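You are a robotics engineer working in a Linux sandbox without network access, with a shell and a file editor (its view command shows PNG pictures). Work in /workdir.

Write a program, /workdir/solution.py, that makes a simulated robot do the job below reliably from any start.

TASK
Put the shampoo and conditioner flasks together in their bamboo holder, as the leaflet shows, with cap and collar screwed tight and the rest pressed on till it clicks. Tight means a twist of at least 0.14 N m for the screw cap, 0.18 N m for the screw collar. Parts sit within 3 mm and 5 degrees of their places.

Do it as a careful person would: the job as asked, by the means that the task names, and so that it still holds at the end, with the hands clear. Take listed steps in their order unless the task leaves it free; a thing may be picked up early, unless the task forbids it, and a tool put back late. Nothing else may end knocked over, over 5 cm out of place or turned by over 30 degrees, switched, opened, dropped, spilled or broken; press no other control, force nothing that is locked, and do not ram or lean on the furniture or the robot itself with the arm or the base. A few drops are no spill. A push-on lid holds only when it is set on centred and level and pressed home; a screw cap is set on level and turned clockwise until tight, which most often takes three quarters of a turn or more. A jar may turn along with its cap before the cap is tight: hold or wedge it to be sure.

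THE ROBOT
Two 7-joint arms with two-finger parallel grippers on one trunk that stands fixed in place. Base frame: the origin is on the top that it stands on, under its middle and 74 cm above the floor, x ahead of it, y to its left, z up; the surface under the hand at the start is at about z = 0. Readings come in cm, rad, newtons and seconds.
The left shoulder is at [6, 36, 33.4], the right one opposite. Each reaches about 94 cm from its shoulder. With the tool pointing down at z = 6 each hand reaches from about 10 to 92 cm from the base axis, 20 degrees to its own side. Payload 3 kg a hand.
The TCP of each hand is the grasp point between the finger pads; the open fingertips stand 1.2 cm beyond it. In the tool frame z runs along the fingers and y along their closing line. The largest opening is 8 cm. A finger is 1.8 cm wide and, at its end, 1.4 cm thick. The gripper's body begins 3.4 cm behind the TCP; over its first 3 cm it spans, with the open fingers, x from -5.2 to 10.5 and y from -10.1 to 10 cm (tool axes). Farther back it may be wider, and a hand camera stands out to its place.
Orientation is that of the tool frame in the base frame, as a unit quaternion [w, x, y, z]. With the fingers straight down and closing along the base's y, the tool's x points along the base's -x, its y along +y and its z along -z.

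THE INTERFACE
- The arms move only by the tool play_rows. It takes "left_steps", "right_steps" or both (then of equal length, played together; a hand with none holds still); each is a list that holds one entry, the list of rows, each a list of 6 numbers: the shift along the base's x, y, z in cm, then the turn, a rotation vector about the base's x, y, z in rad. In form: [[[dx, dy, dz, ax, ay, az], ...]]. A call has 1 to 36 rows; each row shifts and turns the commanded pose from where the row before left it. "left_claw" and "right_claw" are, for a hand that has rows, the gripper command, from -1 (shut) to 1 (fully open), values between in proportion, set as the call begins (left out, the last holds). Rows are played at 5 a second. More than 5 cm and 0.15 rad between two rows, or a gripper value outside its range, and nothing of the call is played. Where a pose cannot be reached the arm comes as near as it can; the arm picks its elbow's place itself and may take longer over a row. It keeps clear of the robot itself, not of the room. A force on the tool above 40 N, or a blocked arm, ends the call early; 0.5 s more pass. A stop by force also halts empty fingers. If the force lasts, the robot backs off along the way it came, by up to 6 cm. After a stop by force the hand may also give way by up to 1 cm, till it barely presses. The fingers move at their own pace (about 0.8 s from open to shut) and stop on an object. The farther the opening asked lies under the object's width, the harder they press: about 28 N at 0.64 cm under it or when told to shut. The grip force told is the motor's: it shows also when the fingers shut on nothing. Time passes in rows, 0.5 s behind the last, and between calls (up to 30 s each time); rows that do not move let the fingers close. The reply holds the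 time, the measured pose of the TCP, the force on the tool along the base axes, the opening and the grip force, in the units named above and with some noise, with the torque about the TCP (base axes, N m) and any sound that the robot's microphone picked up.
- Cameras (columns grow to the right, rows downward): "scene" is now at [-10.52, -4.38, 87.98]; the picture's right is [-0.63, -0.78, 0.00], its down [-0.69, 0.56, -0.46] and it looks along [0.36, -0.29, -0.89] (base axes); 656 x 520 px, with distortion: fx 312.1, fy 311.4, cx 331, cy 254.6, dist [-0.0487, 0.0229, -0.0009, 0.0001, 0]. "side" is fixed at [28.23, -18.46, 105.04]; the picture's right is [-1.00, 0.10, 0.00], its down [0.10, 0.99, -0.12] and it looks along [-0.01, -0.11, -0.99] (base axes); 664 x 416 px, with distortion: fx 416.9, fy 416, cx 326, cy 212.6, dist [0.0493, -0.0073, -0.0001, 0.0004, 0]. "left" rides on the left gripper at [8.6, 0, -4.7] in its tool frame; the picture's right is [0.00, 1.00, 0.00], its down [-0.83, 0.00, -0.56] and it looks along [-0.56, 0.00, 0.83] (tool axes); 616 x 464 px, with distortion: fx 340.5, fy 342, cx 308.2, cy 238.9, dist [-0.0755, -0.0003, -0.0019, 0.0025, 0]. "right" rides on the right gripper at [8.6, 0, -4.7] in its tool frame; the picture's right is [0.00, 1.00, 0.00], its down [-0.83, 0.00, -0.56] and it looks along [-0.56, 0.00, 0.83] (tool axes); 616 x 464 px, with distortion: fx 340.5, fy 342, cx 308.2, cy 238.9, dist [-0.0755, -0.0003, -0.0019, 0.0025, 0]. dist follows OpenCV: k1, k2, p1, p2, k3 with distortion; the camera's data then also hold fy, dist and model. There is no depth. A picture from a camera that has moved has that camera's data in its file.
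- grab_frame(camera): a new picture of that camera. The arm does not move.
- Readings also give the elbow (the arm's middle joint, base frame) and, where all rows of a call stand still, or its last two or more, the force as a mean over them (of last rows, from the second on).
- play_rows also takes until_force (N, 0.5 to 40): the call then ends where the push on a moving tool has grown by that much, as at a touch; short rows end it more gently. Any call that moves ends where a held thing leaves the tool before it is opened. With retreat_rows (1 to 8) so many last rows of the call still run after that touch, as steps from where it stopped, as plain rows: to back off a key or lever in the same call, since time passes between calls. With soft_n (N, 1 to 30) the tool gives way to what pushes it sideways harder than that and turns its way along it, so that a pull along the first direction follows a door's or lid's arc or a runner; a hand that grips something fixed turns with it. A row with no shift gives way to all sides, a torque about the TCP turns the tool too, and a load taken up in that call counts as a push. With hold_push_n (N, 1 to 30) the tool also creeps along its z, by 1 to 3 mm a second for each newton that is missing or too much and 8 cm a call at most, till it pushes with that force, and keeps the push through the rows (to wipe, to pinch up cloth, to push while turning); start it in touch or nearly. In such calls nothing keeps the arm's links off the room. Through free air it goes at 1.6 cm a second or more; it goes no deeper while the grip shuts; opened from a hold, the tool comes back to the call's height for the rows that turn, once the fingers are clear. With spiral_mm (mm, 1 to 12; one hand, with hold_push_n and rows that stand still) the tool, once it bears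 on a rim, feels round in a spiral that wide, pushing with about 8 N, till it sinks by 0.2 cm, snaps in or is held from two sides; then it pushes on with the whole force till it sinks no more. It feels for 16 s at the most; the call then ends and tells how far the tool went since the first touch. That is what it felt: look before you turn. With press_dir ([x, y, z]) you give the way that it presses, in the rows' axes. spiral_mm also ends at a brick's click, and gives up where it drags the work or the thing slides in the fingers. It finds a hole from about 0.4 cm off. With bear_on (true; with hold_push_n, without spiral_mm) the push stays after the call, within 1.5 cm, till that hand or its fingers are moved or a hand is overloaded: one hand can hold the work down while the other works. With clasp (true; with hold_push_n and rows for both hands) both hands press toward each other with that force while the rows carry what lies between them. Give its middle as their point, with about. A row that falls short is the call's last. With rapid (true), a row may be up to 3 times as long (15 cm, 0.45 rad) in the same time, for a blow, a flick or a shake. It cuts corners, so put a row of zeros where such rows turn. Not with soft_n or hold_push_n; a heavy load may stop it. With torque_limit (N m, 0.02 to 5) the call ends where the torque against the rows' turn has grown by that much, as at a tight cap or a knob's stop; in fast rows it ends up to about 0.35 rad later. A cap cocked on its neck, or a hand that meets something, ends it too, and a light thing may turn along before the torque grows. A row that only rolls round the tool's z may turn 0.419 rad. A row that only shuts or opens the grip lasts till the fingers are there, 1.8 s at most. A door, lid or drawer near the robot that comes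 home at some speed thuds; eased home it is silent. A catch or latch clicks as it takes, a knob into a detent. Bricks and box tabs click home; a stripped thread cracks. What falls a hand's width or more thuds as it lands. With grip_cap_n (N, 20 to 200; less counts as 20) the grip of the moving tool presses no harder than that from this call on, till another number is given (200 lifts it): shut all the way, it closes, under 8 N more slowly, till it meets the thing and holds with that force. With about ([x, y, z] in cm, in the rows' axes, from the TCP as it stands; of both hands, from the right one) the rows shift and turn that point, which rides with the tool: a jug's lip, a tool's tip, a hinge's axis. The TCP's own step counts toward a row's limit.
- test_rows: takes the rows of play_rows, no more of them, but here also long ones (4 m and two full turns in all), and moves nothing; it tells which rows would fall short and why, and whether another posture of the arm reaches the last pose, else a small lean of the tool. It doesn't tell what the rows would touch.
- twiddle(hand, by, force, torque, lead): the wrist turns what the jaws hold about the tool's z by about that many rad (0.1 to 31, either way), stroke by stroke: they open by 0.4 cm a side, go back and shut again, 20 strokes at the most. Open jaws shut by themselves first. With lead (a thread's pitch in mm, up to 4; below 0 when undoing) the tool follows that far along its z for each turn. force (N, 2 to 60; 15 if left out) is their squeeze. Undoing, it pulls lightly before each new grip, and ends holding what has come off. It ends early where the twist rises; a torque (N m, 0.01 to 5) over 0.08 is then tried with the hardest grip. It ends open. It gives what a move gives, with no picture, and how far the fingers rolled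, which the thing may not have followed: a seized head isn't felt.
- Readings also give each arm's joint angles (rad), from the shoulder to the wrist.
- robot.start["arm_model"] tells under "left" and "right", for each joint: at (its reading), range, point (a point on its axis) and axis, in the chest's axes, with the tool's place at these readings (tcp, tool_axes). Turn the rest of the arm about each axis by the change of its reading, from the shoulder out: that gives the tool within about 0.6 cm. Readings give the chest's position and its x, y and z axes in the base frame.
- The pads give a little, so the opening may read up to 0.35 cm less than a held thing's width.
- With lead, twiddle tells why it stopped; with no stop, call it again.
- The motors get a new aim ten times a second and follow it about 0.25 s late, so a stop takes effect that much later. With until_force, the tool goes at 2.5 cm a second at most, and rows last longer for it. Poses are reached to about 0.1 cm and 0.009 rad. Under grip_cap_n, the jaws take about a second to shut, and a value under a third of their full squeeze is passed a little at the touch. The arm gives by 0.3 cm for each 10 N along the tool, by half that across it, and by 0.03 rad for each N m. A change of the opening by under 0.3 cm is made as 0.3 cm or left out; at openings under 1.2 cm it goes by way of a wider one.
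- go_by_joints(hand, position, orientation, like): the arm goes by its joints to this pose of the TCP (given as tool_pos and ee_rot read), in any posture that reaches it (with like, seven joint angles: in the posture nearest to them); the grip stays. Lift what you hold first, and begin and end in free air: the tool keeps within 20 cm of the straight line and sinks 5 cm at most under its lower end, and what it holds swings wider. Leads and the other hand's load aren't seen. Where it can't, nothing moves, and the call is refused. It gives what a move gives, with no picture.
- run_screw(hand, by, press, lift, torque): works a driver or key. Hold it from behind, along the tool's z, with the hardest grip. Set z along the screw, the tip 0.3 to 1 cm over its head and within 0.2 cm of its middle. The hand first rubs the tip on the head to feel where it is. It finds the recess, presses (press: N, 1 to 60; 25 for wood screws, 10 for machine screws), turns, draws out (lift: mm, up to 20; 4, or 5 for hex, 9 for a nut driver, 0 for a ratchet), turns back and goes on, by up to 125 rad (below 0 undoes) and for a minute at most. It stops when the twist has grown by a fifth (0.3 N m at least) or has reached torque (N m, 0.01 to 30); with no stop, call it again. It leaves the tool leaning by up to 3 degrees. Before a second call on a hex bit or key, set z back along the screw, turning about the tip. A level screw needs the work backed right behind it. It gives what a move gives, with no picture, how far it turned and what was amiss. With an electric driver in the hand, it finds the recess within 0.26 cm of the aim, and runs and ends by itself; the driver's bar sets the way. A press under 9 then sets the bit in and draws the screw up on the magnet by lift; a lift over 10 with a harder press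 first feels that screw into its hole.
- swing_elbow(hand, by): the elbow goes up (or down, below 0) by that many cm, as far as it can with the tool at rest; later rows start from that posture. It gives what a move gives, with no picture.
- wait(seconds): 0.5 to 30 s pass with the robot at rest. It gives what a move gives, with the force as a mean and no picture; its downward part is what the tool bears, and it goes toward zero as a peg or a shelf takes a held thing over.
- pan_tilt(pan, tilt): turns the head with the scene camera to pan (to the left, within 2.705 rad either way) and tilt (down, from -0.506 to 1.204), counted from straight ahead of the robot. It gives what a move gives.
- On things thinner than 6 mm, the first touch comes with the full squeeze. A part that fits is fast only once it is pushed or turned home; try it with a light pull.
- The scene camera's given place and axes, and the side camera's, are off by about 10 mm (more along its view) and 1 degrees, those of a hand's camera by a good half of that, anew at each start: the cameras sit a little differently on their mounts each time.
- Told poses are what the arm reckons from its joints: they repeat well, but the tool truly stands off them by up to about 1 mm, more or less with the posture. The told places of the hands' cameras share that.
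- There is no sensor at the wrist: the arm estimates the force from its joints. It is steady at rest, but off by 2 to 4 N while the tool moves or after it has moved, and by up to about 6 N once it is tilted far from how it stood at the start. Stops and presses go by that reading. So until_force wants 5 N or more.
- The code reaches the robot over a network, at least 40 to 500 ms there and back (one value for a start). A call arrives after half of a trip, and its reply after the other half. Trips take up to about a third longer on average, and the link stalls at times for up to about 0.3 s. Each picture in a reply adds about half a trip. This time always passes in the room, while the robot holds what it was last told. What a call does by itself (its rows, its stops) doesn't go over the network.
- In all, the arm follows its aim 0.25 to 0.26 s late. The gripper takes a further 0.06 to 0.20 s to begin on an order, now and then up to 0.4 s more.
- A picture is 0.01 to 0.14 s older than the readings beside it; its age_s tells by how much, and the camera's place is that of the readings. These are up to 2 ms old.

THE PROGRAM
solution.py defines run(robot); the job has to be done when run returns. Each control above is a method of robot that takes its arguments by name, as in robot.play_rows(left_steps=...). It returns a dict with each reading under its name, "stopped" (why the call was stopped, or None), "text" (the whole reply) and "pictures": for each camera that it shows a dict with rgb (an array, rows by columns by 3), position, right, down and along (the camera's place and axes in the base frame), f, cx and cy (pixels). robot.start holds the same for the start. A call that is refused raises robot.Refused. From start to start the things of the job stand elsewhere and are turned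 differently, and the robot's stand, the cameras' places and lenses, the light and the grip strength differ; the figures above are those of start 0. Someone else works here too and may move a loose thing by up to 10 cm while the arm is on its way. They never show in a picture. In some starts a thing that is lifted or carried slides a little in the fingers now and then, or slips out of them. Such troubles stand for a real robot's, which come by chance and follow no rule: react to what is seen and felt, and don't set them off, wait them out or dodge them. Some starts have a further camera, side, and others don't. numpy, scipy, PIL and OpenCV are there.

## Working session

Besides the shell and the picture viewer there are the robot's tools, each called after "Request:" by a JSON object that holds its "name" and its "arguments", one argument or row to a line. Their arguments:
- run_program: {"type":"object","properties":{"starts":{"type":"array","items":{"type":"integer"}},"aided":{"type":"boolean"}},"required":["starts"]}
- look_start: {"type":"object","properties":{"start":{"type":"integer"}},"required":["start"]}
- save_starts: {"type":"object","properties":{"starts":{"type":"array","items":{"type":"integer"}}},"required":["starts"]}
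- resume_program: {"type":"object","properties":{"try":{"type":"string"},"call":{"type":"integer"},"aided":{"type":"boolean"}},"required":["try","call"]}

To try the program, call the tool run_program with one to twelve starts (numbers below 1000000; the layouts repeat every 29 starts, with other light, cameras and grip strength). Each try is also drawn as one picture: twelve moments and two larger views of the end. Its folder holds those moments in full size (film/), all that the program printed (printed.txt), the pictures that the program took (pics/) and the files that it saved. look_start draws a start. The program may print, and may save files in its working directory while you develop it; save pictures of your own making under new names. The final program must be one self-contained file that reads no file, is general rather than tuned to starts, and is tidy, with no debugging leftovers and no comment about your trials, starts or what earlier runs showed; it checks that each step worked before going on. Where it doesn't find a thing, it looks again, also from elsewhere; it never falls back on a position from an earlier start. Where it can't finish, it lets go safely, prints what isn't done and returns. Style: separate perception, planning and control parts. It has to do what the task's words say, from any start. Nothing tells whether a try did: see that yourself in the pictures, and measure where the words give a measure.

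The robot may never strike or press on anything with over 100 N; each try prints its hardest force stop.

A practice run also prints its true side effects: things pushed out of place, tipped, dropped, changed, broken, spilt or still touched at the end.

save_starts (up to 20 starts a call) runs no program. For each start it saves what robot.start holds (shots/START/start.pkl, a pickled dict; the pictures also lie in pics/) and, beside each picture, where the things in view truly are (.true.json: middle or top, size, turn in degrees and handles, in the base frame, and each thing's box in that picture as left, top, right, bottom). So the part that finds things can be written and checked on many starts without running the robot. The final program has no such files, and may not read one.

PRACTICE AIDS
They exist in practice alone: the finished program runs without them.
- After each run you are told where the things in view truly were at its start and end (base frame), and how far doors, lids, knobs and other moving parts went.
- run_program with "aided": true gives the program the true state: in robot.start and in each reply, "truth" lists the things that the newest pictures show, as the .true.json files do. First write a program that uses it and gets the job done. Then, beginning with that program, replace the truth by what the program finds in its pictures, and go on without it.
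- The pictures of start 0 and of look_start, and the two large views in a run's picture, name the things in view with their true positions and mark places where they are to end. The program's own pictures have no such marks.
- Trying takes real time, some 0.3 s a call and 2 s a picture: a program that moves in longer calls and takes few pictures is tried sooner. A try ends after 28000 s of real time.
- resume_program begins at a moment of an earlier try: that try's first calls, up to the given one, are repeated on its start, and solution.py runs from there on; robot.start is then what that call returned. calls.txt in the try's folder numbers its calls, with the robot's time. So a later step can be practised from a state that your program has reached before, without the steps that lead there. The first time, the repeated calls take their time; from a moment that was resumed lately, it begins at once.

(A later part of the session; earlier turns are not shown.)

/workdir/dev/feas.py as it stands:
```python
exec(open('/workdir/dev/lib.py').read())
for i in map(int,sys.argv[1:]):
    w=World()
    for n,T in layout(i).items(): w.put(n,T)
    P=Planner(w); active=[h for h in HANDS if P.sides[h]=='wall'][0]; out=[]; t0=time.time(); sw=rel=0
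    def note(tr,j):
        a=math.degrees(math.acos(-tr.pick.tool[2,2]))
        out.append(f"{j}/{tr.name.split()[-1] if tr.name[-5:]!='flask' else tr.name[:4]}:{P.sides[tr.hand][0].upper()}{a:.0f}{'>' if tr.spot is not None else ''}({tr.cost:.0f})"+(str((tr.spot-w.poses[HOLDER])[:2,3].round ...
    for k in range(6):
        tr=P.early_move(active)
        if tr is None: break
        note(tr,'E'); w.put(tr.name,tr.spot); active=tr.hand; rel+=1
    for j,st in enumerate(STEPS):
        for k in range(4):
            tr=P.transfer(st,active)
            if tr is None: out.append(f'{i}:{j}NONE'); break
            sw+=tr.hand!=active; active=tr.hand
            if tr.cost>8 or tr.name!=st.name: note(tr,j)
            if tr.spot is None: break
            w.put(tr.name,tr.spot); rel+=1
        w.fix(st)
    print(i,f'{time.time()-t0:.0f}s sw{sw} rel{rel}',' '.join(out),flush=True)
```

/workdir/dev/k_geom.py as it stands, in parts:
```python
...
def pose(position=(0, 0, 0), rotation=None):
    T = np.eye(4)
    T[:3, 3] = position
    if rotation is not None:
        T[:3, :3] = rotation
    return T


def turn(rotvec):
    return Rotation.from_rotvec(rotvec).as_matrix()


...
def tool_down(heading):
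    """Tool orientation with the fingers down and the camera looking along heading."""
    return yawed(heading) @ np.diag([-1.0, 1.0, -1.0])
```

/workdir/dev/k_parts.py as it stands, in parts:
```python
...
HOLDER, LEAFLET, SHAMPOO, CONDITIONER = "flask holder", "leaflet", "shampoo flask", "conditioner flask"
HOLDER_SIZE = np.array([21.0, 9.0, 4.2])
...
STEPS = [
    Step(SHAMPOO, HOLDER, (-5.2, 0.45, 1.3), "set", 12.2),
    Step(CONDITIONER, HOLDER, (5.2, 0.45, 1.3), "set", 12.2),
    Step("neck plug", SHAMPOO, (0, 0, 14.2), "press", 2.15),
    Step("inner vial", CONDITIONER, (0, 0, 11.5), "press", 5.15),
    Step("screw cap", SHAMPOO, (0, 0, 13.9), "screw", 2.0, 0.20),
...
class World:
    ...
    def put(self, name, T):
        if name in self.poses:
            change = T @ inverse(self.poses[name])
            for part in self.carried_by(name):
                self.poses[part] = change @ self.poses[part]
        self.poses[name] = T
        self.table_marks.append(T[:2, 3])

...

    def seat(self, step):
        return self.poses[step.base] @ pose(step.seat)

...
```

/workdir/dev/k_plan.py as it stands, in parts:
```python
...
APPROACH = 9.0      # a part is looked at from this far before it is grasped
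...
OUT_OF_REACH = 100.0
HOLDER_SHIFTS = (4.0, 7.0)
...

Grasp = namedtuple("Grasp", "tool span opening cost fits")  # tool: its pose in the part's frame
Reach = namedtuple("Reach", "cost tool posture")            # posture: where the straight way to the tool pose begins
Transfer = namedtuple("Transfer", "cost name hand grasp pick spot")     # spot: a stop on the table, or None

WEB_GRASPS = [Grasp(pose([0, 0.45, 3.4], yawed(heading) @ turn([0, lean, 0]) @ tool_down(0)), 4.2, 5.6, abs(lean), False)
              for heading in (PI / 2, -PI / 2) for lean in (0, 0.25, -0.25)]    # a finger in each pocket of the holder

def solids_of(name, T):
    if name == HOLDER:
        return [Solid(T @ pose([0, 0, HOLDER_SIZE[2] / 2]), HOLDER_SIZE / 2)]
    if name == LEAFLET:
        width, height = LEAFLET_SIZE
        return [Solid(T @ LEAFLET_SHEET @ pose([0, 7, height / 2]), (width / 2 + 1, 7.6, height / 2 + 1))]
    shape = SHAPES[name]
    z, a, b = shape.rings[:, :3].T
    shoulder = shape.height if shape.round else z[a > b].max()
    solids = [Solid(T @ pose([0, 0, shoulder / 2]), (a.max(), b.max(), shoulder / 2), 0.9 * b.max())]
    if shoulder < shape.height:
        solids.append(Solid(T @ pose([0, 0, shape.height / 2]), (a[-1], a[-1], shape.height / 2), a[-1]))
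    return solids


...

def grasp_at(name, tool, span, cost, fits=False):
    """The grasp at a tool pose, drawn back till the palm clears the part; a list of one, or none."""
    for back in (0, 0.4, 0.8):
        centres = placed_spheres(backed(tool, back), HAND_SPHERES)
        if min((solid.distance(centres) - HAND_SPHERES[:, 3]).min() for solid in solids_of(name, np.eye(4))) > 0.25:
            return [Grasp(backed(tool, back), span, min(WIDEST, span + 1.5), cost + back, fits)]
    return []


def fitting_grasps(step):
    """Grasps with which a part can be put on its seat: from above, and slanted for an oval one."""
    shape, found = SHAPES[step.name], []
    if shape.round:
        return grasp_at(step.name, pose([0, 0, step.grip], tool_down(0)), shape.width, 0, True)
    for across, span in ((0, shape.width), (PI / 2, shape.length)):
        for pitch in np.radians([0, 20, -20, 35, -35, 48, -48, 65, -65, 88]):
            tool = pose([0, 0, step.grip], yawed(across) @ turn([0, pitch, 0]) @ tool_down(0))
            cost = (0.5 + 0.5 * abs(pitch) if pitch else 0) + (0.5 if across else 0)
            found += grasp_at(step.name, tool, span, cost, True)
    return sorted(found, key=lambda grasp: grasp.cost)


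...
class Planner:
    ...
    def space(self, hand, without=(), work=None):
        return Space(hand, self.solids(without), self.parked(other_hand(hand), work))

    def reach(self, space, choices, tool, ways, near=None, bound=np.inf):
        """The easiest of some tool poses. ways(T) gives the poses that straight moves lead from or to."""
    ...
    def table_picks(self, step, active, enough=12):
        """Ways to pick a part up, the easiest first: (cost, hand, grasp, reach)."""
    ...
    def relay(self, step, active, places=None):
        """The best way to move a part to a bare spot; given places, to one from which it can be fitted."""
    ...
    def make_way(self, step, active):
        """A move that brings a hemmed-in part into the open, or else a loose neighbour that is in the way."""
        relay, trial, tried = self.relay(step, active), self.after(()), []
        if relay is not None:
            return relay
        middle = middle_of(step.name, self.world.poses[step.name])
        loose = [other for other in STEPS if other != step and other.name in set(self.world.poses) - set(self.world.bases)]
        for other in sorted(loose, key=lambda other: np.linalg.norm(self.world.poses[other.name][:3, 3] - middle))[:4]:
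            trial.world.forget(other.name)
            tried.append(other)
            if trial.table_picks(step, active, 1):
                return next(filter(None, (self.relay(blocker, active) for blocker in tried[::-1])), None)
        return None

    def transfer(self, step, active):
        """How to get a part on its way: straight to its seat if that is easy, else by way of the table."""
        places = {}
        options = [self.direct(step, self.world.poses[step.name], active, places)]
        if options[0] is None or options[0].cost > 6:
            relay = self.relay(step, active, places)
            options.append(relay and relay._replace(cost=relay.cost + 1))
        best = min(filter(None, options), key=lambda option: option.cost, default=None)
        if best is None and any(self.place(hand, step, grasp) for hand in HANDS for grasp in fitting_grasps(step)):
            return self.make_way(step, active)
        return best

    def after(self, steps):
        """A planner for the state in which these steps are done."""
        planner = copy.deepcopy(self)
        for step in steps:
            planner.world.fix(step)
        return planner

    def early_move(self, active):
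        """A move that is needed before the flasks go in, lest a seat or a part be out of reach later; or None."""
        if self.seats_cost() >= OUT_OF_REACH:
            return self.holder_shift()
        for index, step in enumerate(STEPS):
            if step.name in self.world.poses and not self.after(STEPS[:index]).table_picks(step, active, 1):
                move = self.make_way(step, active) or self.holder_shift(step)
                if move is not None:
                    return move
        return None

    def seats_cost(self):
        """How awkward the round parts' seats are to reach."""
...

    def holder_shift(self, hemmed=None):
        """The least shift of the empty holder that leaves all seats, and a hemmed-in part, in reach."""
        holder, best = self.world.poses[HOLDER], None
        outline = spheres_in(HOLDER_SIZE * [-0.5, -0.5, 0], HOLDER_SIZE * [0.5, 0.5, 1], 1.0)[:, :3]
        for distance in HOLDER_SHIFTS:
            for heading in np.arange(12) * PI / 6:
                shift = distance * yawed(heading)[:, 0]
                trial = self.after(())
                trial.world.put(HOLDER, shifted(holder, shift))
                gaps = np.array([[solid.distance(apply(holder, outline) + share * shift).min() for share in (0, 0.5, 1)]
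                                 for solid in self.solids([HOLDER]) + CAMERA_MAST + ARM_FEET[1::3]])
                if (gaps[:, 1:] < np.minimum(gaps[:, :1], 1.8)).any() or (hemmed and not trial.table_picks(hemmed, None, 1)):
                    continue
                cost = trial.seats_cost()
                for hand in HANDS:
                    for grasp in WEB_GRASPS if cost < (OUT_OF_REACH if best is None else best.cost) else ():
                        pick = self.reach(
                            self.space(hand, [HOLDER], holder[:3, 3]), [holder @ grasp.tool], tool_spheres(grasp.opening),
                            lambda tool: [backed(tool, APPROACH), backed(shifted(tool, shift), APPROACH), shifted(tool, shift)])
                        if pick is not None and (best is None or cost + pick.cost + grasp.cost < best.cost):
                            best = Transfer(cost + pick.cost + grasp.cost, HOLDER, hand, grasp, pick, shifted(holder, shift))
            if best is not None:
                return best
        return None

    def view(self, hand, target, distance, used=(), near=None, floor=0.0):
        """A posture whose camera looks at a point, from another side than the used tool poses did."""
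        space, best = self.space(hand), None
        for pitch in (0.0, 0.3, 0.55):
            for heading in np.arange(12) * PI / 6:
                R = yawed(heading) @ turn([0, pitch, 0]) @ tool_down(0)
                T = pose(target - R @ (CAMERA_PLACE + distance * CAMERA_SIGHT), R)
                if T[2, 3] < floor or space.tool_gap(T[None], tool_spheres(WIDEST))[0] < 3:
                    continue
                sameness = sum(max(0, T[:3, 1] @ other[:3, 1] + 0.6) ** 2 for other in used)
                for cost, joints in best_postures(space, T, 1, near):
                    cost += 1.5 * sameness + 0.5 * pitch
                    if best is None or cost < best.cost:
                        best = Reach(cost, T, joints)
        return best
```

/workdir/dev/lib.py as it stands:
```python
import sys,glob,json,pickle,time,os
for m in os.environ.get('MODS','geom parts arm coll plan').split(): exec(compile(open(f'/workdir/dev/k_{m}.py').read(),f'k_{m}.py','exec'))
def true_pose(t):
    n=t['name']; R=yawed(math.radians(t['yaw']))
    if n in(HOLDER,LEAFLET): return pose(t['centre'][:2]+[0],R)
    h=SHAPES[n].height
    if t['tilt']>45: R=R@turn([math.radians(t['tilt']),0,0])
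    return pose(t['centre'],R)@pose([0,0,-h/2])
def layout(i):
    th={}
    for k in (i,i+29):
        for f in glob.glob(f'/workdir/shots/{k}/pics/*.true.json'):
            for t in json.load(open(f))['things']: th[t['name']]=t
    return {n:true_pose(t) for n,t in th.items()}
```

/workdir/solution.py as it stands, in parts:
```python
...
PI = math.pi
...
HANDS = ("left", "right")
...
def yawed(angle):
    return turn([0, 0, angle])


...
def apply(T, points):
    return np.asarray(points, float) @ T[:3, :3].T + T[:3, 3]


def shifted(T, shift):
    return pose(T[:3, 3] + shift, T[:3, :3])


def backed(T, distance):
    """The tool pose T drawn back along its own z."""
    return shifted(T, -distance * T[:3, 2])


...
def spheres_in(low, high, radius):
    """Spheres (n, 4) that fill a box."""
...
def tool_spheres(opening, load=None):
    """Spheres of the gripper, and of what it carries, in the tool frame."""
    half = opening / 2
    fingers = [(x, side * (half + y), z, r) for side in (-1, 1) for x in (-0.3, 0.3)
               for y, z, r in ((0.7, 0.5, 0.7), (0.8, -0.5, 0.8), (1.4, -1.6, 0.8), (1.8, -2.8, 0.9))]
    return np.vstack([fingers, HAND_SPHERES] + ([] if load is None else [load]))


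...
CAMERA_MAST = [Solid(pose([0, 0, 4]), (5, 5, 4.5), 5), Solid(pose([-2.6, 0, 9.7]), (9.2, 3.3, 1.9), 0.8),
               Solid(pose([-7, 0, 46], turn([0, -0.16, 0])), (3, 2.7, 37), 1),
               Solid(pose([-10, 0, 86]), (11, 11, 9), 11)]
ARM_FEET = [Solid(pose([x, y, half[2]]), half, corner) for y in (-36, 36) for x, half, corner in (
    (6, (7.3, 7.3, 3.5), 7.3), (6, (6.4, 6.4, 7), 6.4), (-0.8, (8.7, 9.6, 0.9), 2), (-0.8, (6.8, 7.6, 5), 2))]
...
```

```bash
cd /workdir; python3 - <<'E'
p='dev/k_plan.py'; s=open(p).read()
a=s.index('    def holder_shift('); b=s.index('    def view(self')
s=s[:a]+'''    def holder_shift(self, active, hemmed=None):
        """The least shift of the empty holder that leaves the seats and a hemmed-in part in reach, or what clears its way."""
        holder, options = self.world.poses[HOLDER], []
        outline = apply(holder, spheres_in(HOLDER_SIZE * [-0.5, -0.5, 0], HOLDER_SIZE * [0.5, 0.5, 1], 1.0)[:, :3])

        def bars(solids, shift):
            gaps = np.array([[solid.distance(outline + share * shift).min() for share in (0, 0.5, 1)] for solid in solids])
            return (gaps[:, 1:] < np.minimum(gaps[:, :1], 1.8)).any()

        for distance in HOLDER_SHIFTS:
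            for heading in np.arange(12) * PI / 6:
                shift, trial = distance * yawed(heading)[:, 0], self.after(())
                trial.world.put(HOLDER, shifted(holder, shift))
                if bars(solids_of(LEAFLET, self.world.poses[LEAFLET]) + CAMERA_MAST + ARM_FEET, shift) or (
                        hemmed and not trial.table_picks(hemmed, None, 1)):
                    continue
                blockers = [step for step in self.world.loose() if bars(solids_of(step.name, self.world.poses[step.name]), shift)]
                options.append((trial.seats_cost() + 10 * len(blockers), shift, blockers))
            for cost, shift, blockers in sorted(options, key=lambda option: option[0]):
                move = cost < OUT_OF_REACH and (self.relay(blockers[0], active) if blockers else self.web_pick(shift))
                if move:
                    return move
        return None

    def web_pick(self, shift):
        holder, options = self.world.poses[HOLDER], []
        for hand in HANDS:
            for grasp in WEB_GRASPS:
                pick = self.reach(
                    self.space(hand, [HOLDER], holder[:3, 3]), [holder @ grasp.tool], tool_spheres(grasp.opening),
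                    lambda tool: [backed(tool, APPROACH), shifted(tool, shift), backed(shifted(tool, shift), APPROACH)])
                options.append(pick and Transfer(pick.cost + grasp.cost, HOLDER, hand, grasp, pick, shifted(holder, shift)))
        return cheapest(options)

'''+s[b:]
s=s.replace("return self.holder_shift()","return self.holder_shift(active)").replace("self.holder_shift(step)","self.holder_shift(active, step)")
s=s.replace("min(filter(None, options), key=lambda option: option.cost, default=None)","cheapest(options)")
s=s.replace('''def solids_of(''','''def cheapest(options):
    return min(filter(None, options), key=lambda option: option.cost, default=None)


def solids_of(''',1)
s=s.replace("loose = [other for other in STEPS if other != step and other.name in set(self.world.poses) - set(self.world.bases)]","loose = [other for other in self.world.loose() if other != step]")
open(p,'w').write(s)
p='dev/k_parts.py'; s=open(p).read()
s=s.replace('''    def seat(self''','''    def loose(self):
        """The steps whose parts lie at known places on the table."""
        return [step for step in STEPS if step.name in self.poses and step.name not in self.bases]

    def seat(self''')
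open(p,'w').write(s)
E
export OMP_NUM_THREADS=1; python3 dev/feas.py 28 2 & python3 dev/feas.py 11; wait; cat runs/010_start17/solution.py | sed -n '/^def run/,$p' | cut -c1-220
```

```text
11 82s sw5 rel3 E/top:W0>(2) 11:2NONE 11:4NONE
28 84s sw4 rel8 E/cond:W15>(1) E/holder:W0>(0)[0. 4.]
2 27s sw3 rel2 E/holder:W0>(1)[ 2.  -3.5]
def run(robot):
    g=Rig(robot); h='right'
    g.call('grab_frame',camera='scene'); g.call('grab_frame',camera='side'); print(list(g.truth))
    g.truth.setdefault('inner vial',dict(centre=[40.9,-26.4,15.2],size=[3.1,3.1,4.7],yaw=0,tilt=0,foot_top_z=[12.8,17.5]))
    H=g.truth['flask holder']; TH=pose(H['centre'][:2]+[0],yawed(math.radians(H['yaw'])))
    def at(n): t=g.truth[n]; return np.array(t['centre'][:2]+[t['foot_top_z'][0]]),math.radians(t['yaw'])
    def pick(n,z,w,heads,lift=8):
        p,yaw=at(n); tool=tool_spheres(w+1.6)
        T,q=g.choose(h,[pose(p+[0,0,z],tool_down(yaw+a)) for a in heads],tool,[n])
        g.claw(h,min(8,w+1.6)); g.travel(h,q,tool); g.call('grab_frame',camera=h)
        g.line(h,T,still=1); r=g.claw(h,0); print('grip',n,brief(r,h))
        r=g.line(h,backed(T,lift),still=1); print('lifted',brief(r,h))
    def carry(n,p,yaw,heads,length,rad,back=4):
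        tool=tool_spheres(g.last[h+'_opening'],spheres_in((-rad,-rad,-1),(rad,rad,length),rad))
        T,q=g.choose(h,[pose(p,tool_down(yaw+a)) for a in heads],tool_spheres(3),[n,'shampoo flask','conditioner flask','inner vial','neck plug','nozzle insert'],back)
        g.travel(h,q,tool,[n]); g.line(h,backed(T,back),still=2); g.call('grab_frame',camera=h); g.show(n); return T
    ROUND=np.arange(12)*PI/6
    g.line(h,shifted(g.T(h),[0,0,-6.1]),still=1)
    r=g.call('twiddle',hand=h,by=8,force=20,torque=.25,lead=3); print('twiddle',brief(r,h))
    g.line(h,backed(g.T(h),6)); g.call('grab_frame',camera=h); g.show('screw collar','conditioner flask','flask holder')
    ALL=['shampoo flask','conditioner flask','inner vial','neck plug','nozzle insert','screw cap','screw collar']
    al=math.radians(42)
    for n,par,hh,L in (('oval compartment','shampoo flask',2.8,5.4),('tall flask top','conditioner flask',4.2,6.4)):
        t=g.truth[n]; P=pose(t['centre'],yawed(math.radians(t['yaw']))@turn([PI/2,0,0]))@pose([0,0,-L/2])
        z=np.array([0,-math.cos(al),-math.sin(al)]); x=np.array([0,math.sin(al),-math.cos(al)])
        Gs=[pose([0,0,hh],np.c_[s*x,np.cross(z,s*x),z]) for s in (1,)]
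        T,q=g.choose(h,[P@G for G in Gs],tool_spheres(8),[n]); G=inverse(P)@T
        g.claw(h,8); g.travel(h,q,tool_spheres(8)); g.call('grab_frame',camera=h)
        g.line(h,T,still=1); r=g.claw(h,0); print('grip',n,brief(r,h))
        r=g.line(h,shifted(T,[0,0,12]),still=1); print('lifted',brief(r,h)); g.call('grab_frame',camera=h); g.show(n)
        p,yaw=at(par); sp=g.space(h,[n]+ALL); best=None
        for a in (0,PI):
            T=pose(p+[0,0,12.7],yawed(yaw+a))@G
            if sp.tool_gap(T[None],tool_spheres(8))[0]<.5: continue
            for c,q in best_postures(sp,shifted(T,[0,0,6])):
                print(a,c,q.round(2))
                if best is None or c<best[0]: best=c,q,T
        c,q,T=best
        g.travel(h,q,tool_spheres(6.8,np.array([[0,0,1,4.5]])),[n]); g.line(h,shifted(T,[0,0,6]),still=2); g.call('grab_frame',camera=h); g.show(n,par)
        g.line(h,shifted(T,[0,0,1.5]),step=1,still=2); g.call('grab_frame',camera=h); g.show(n,par); print('aim',T[:3,3])
        r=g.line(h,shifted(T,[0,0,-.5]),step=.3,until_force=8); print('down',brief(r,h)); g.show(n,par)
        r=g.still(h,5,hold_push_n=30,press_dir=[0,0,-1]); print('push',brief(r,h)); g.call('grab_frame',camera=h); g.show(n,par)
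        r=g.claw(h,8); g.line(h,backed(T,8)); g.call('grab_frame',camera=h); g.show(n,par,'flask holder')
    n,par='short flask top','oval compartment'
    p,yaw=at(n); t=g.truth[n]
    h0=h
    pick(n,1.7,4.2,(0,PI),lift=12)
    p,yaw=at(par); T=pose(p+[0,0,4.3+1.7],tool_down(yaw)); sp=g.space(h,[n,par]+ALL)
    c,q,T=min([(c,q,T) for a in (0,PI) for T in [pose(p+[0,0,4.3+1.7],tool_down(yaw+a))] for c,q in best_postures(sp,backed(T,4))],key=lambda e:e[0])
    g.travel(h,q,tool_spheres(4.2,np.array([[0,0,0,3.5]])),[n]); g.line(h,backed(T,4),still=2); g.call('grab_frame',camera=h); g.show(n,par); print('aim',T[:3,3])
    r=g.line(h,shifted(T,[0,0,-.8]),step=.3,until_force=8); print('down',brief(r,h)); g.show(n,par)
    r=g.still(h,5,hold_push_n=30); print('push',brief(r,h))
    r=g.claw(h,6); g.line(h,backed(T,8)); g.call('grab_frame',camera=h); g.show(n,par,'flask holder')
```

```bash
cd /workdir; python3 - <<'E'
p='dev/k_plan.py'; s=open(p).read()
a=s.index('WEB_GRASPS = ['); b=s.index('def cheapest')
s=s[:a]+'''HOLDER_GRASPS = [      # by the web between the pockets, or by an end wall
    Grasp(pose([x, 0.45, 3.4], yawed(heading) @ turn([0, lean, 0]) @ tool_down(0)), span, span + 1.4, abs(x) / 5 + abs(lean), False)
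    for x, span in ((0, 4.2), (9.4, 2.2), (-9.4, 2.2)) for heading in (PI / 2, -PI / 2) for lean in (0, 0.25, -0.25)]


'''+s[b:]
s=s.replace("WEB_GRASPS","HOLDER_GRASPS").replace("web_pick","holder_pick")
s=s.replace('"tool span opening cost fits")  #','"tool span opening cost")       #').replace(", abs(x) / 5 + abs(lean), False)",", abs(x) / 5 + abs(lean))").replace("cost + back, fits)]","cost + back)]").replace("span, cost, fits=False):","span, cost):").replace("shape.width, 0, True)","shape.width, 0)").replace("span, cost, True)","span, cost)")
open(p,'w').write(s)
E
export OMP_NUM_THREADS=1; python3 dev/feas.py 11; grep -h -A3 -i "twiddle" runs/009_start17/printed.txt runs/010_start17/printed.txt | cut -c1-420 | head -20; grep -h -E "^(down|push)" runs/009_start17/printed.txt runs/010_start17/printed.txt | cut -c1-330 | head
```

```text
11 62s sw8 rel4 E/top:W0>(2) E/holder:W0>(2)[3.5 6.1]
twiddle t=293.2 p=[33.56, -19.09, 17.4] F=[-0.4, 0.5, 0.8] M=[-0.14, -0.03, 0.06] open=4.54 g=0.1 stop=the twist at the wrist rose to the torque asked for ['fingers rolled: 12.025', 'strokes: 6', 'stopped: the twist at the wrist rose to the torque asked for']
   TRUTH screw cap [33.4, -19.2, 16.4] -136.0 0 [15.2, 17.5]
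   TRUTH shampoo flask [33.4, -19.2, 8.9] 135.0 0 [1.3, 16.4]
   TRUTH flask holder [36.8, -23.1, 2.1] -45.0 0 [0.0, 4.2]
--
twiddle t=377.2 p=[40.87, -26.47, 17.51] F=[-0.1, 0.3, 2.0] M=[-0.02, -0.07, 0.11] open=5.53 g=0.1 stop= ['fingers rolled: 14.992', 'strokes: 6']
   TRUTH screw collar [40.8, -26.5, 16.1] -153.0 0 [15.2, 16.9]
   TRUTH conditioner flask [40.8, -26.5, 8.9] 133.0 0 [1.3, 16.4]
   TRUTH flask holder [36.8, -23.1, 2.1] -45.0 0 [0.0, 4.2]
--
twiddle t=417.1 p=[40.62, -26.3, 17.2] F=[0.6, 0.5, -0.7] M=[-0.06, -0.08, 0.13] open=5.53 g=0.2 stop=the twist at the wrist rose to the torque asked for ['fingers rolled: 4.381', 'strokes: 4', 'stopped: the twist at the wrist rose to the torque asked for']
   TRUTH screw collar [40.8, -26.5, 16.0] -39.0 0 [15.2, 16.9]
   TRUTH conditioner flask [40.8, -26.5, 8.9] 136.0 0 [1.3, 16.4]
   TRUTH flask holder [36.8, -23.1, 2.1] -45.0 0 [0.0, 4.2]
down t=216.9 p=[40.91, -26.38, 19.61] F=[-0.1, 0.1, 0.5] M=[-0.17, -0.07, 0.13] open=1.14 g=36.9 stop=stopped in row 8 (right hand): the force on the tool changed by as much as  []
push t=218.8 p=[41.12, -26.31, 19.1] F=[-3.7, 0.8, 26.1] M=[-0.13, -0.03, 0.07] open=1.14 g=36.7 stop= ['heard: snap']
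down t=241.1 p=[33.39, -19.2, 17.92] F=[-0.1, -0.3, 1.1] M=[-0.09, -0.04, 0.03] open=2.91 g=36.9 stop=stopped in row 13 (right hand): the force on the tool changed by as much as []
down t=321.4 p=[40.82, -26.51, 18.24] F=[0.4, -0.2, 0.3] M=[-0.04, -0.02, 0.18] open=3.61 g=37.1 stop=stopped in row 11 (right hand): the force on the tool changed by as much as []
down t=446.4 p=[33.43, -19.14, 17.07] F=[-0.6, 0.9, 0.9] M=[0.04, -0.3, 0.29] open=6.8 g=36.9 stop=stopped in row 7 (right hand): the force on the tool changed by as much as  []
push t=448.3 p=[33.55, -19.07, 16.91] F=[-2.2, -0.7, 31.0] M=[-0.01, -0.16, 0.34] open=6.8 g=36.6 stop= ['heard: snap']
```

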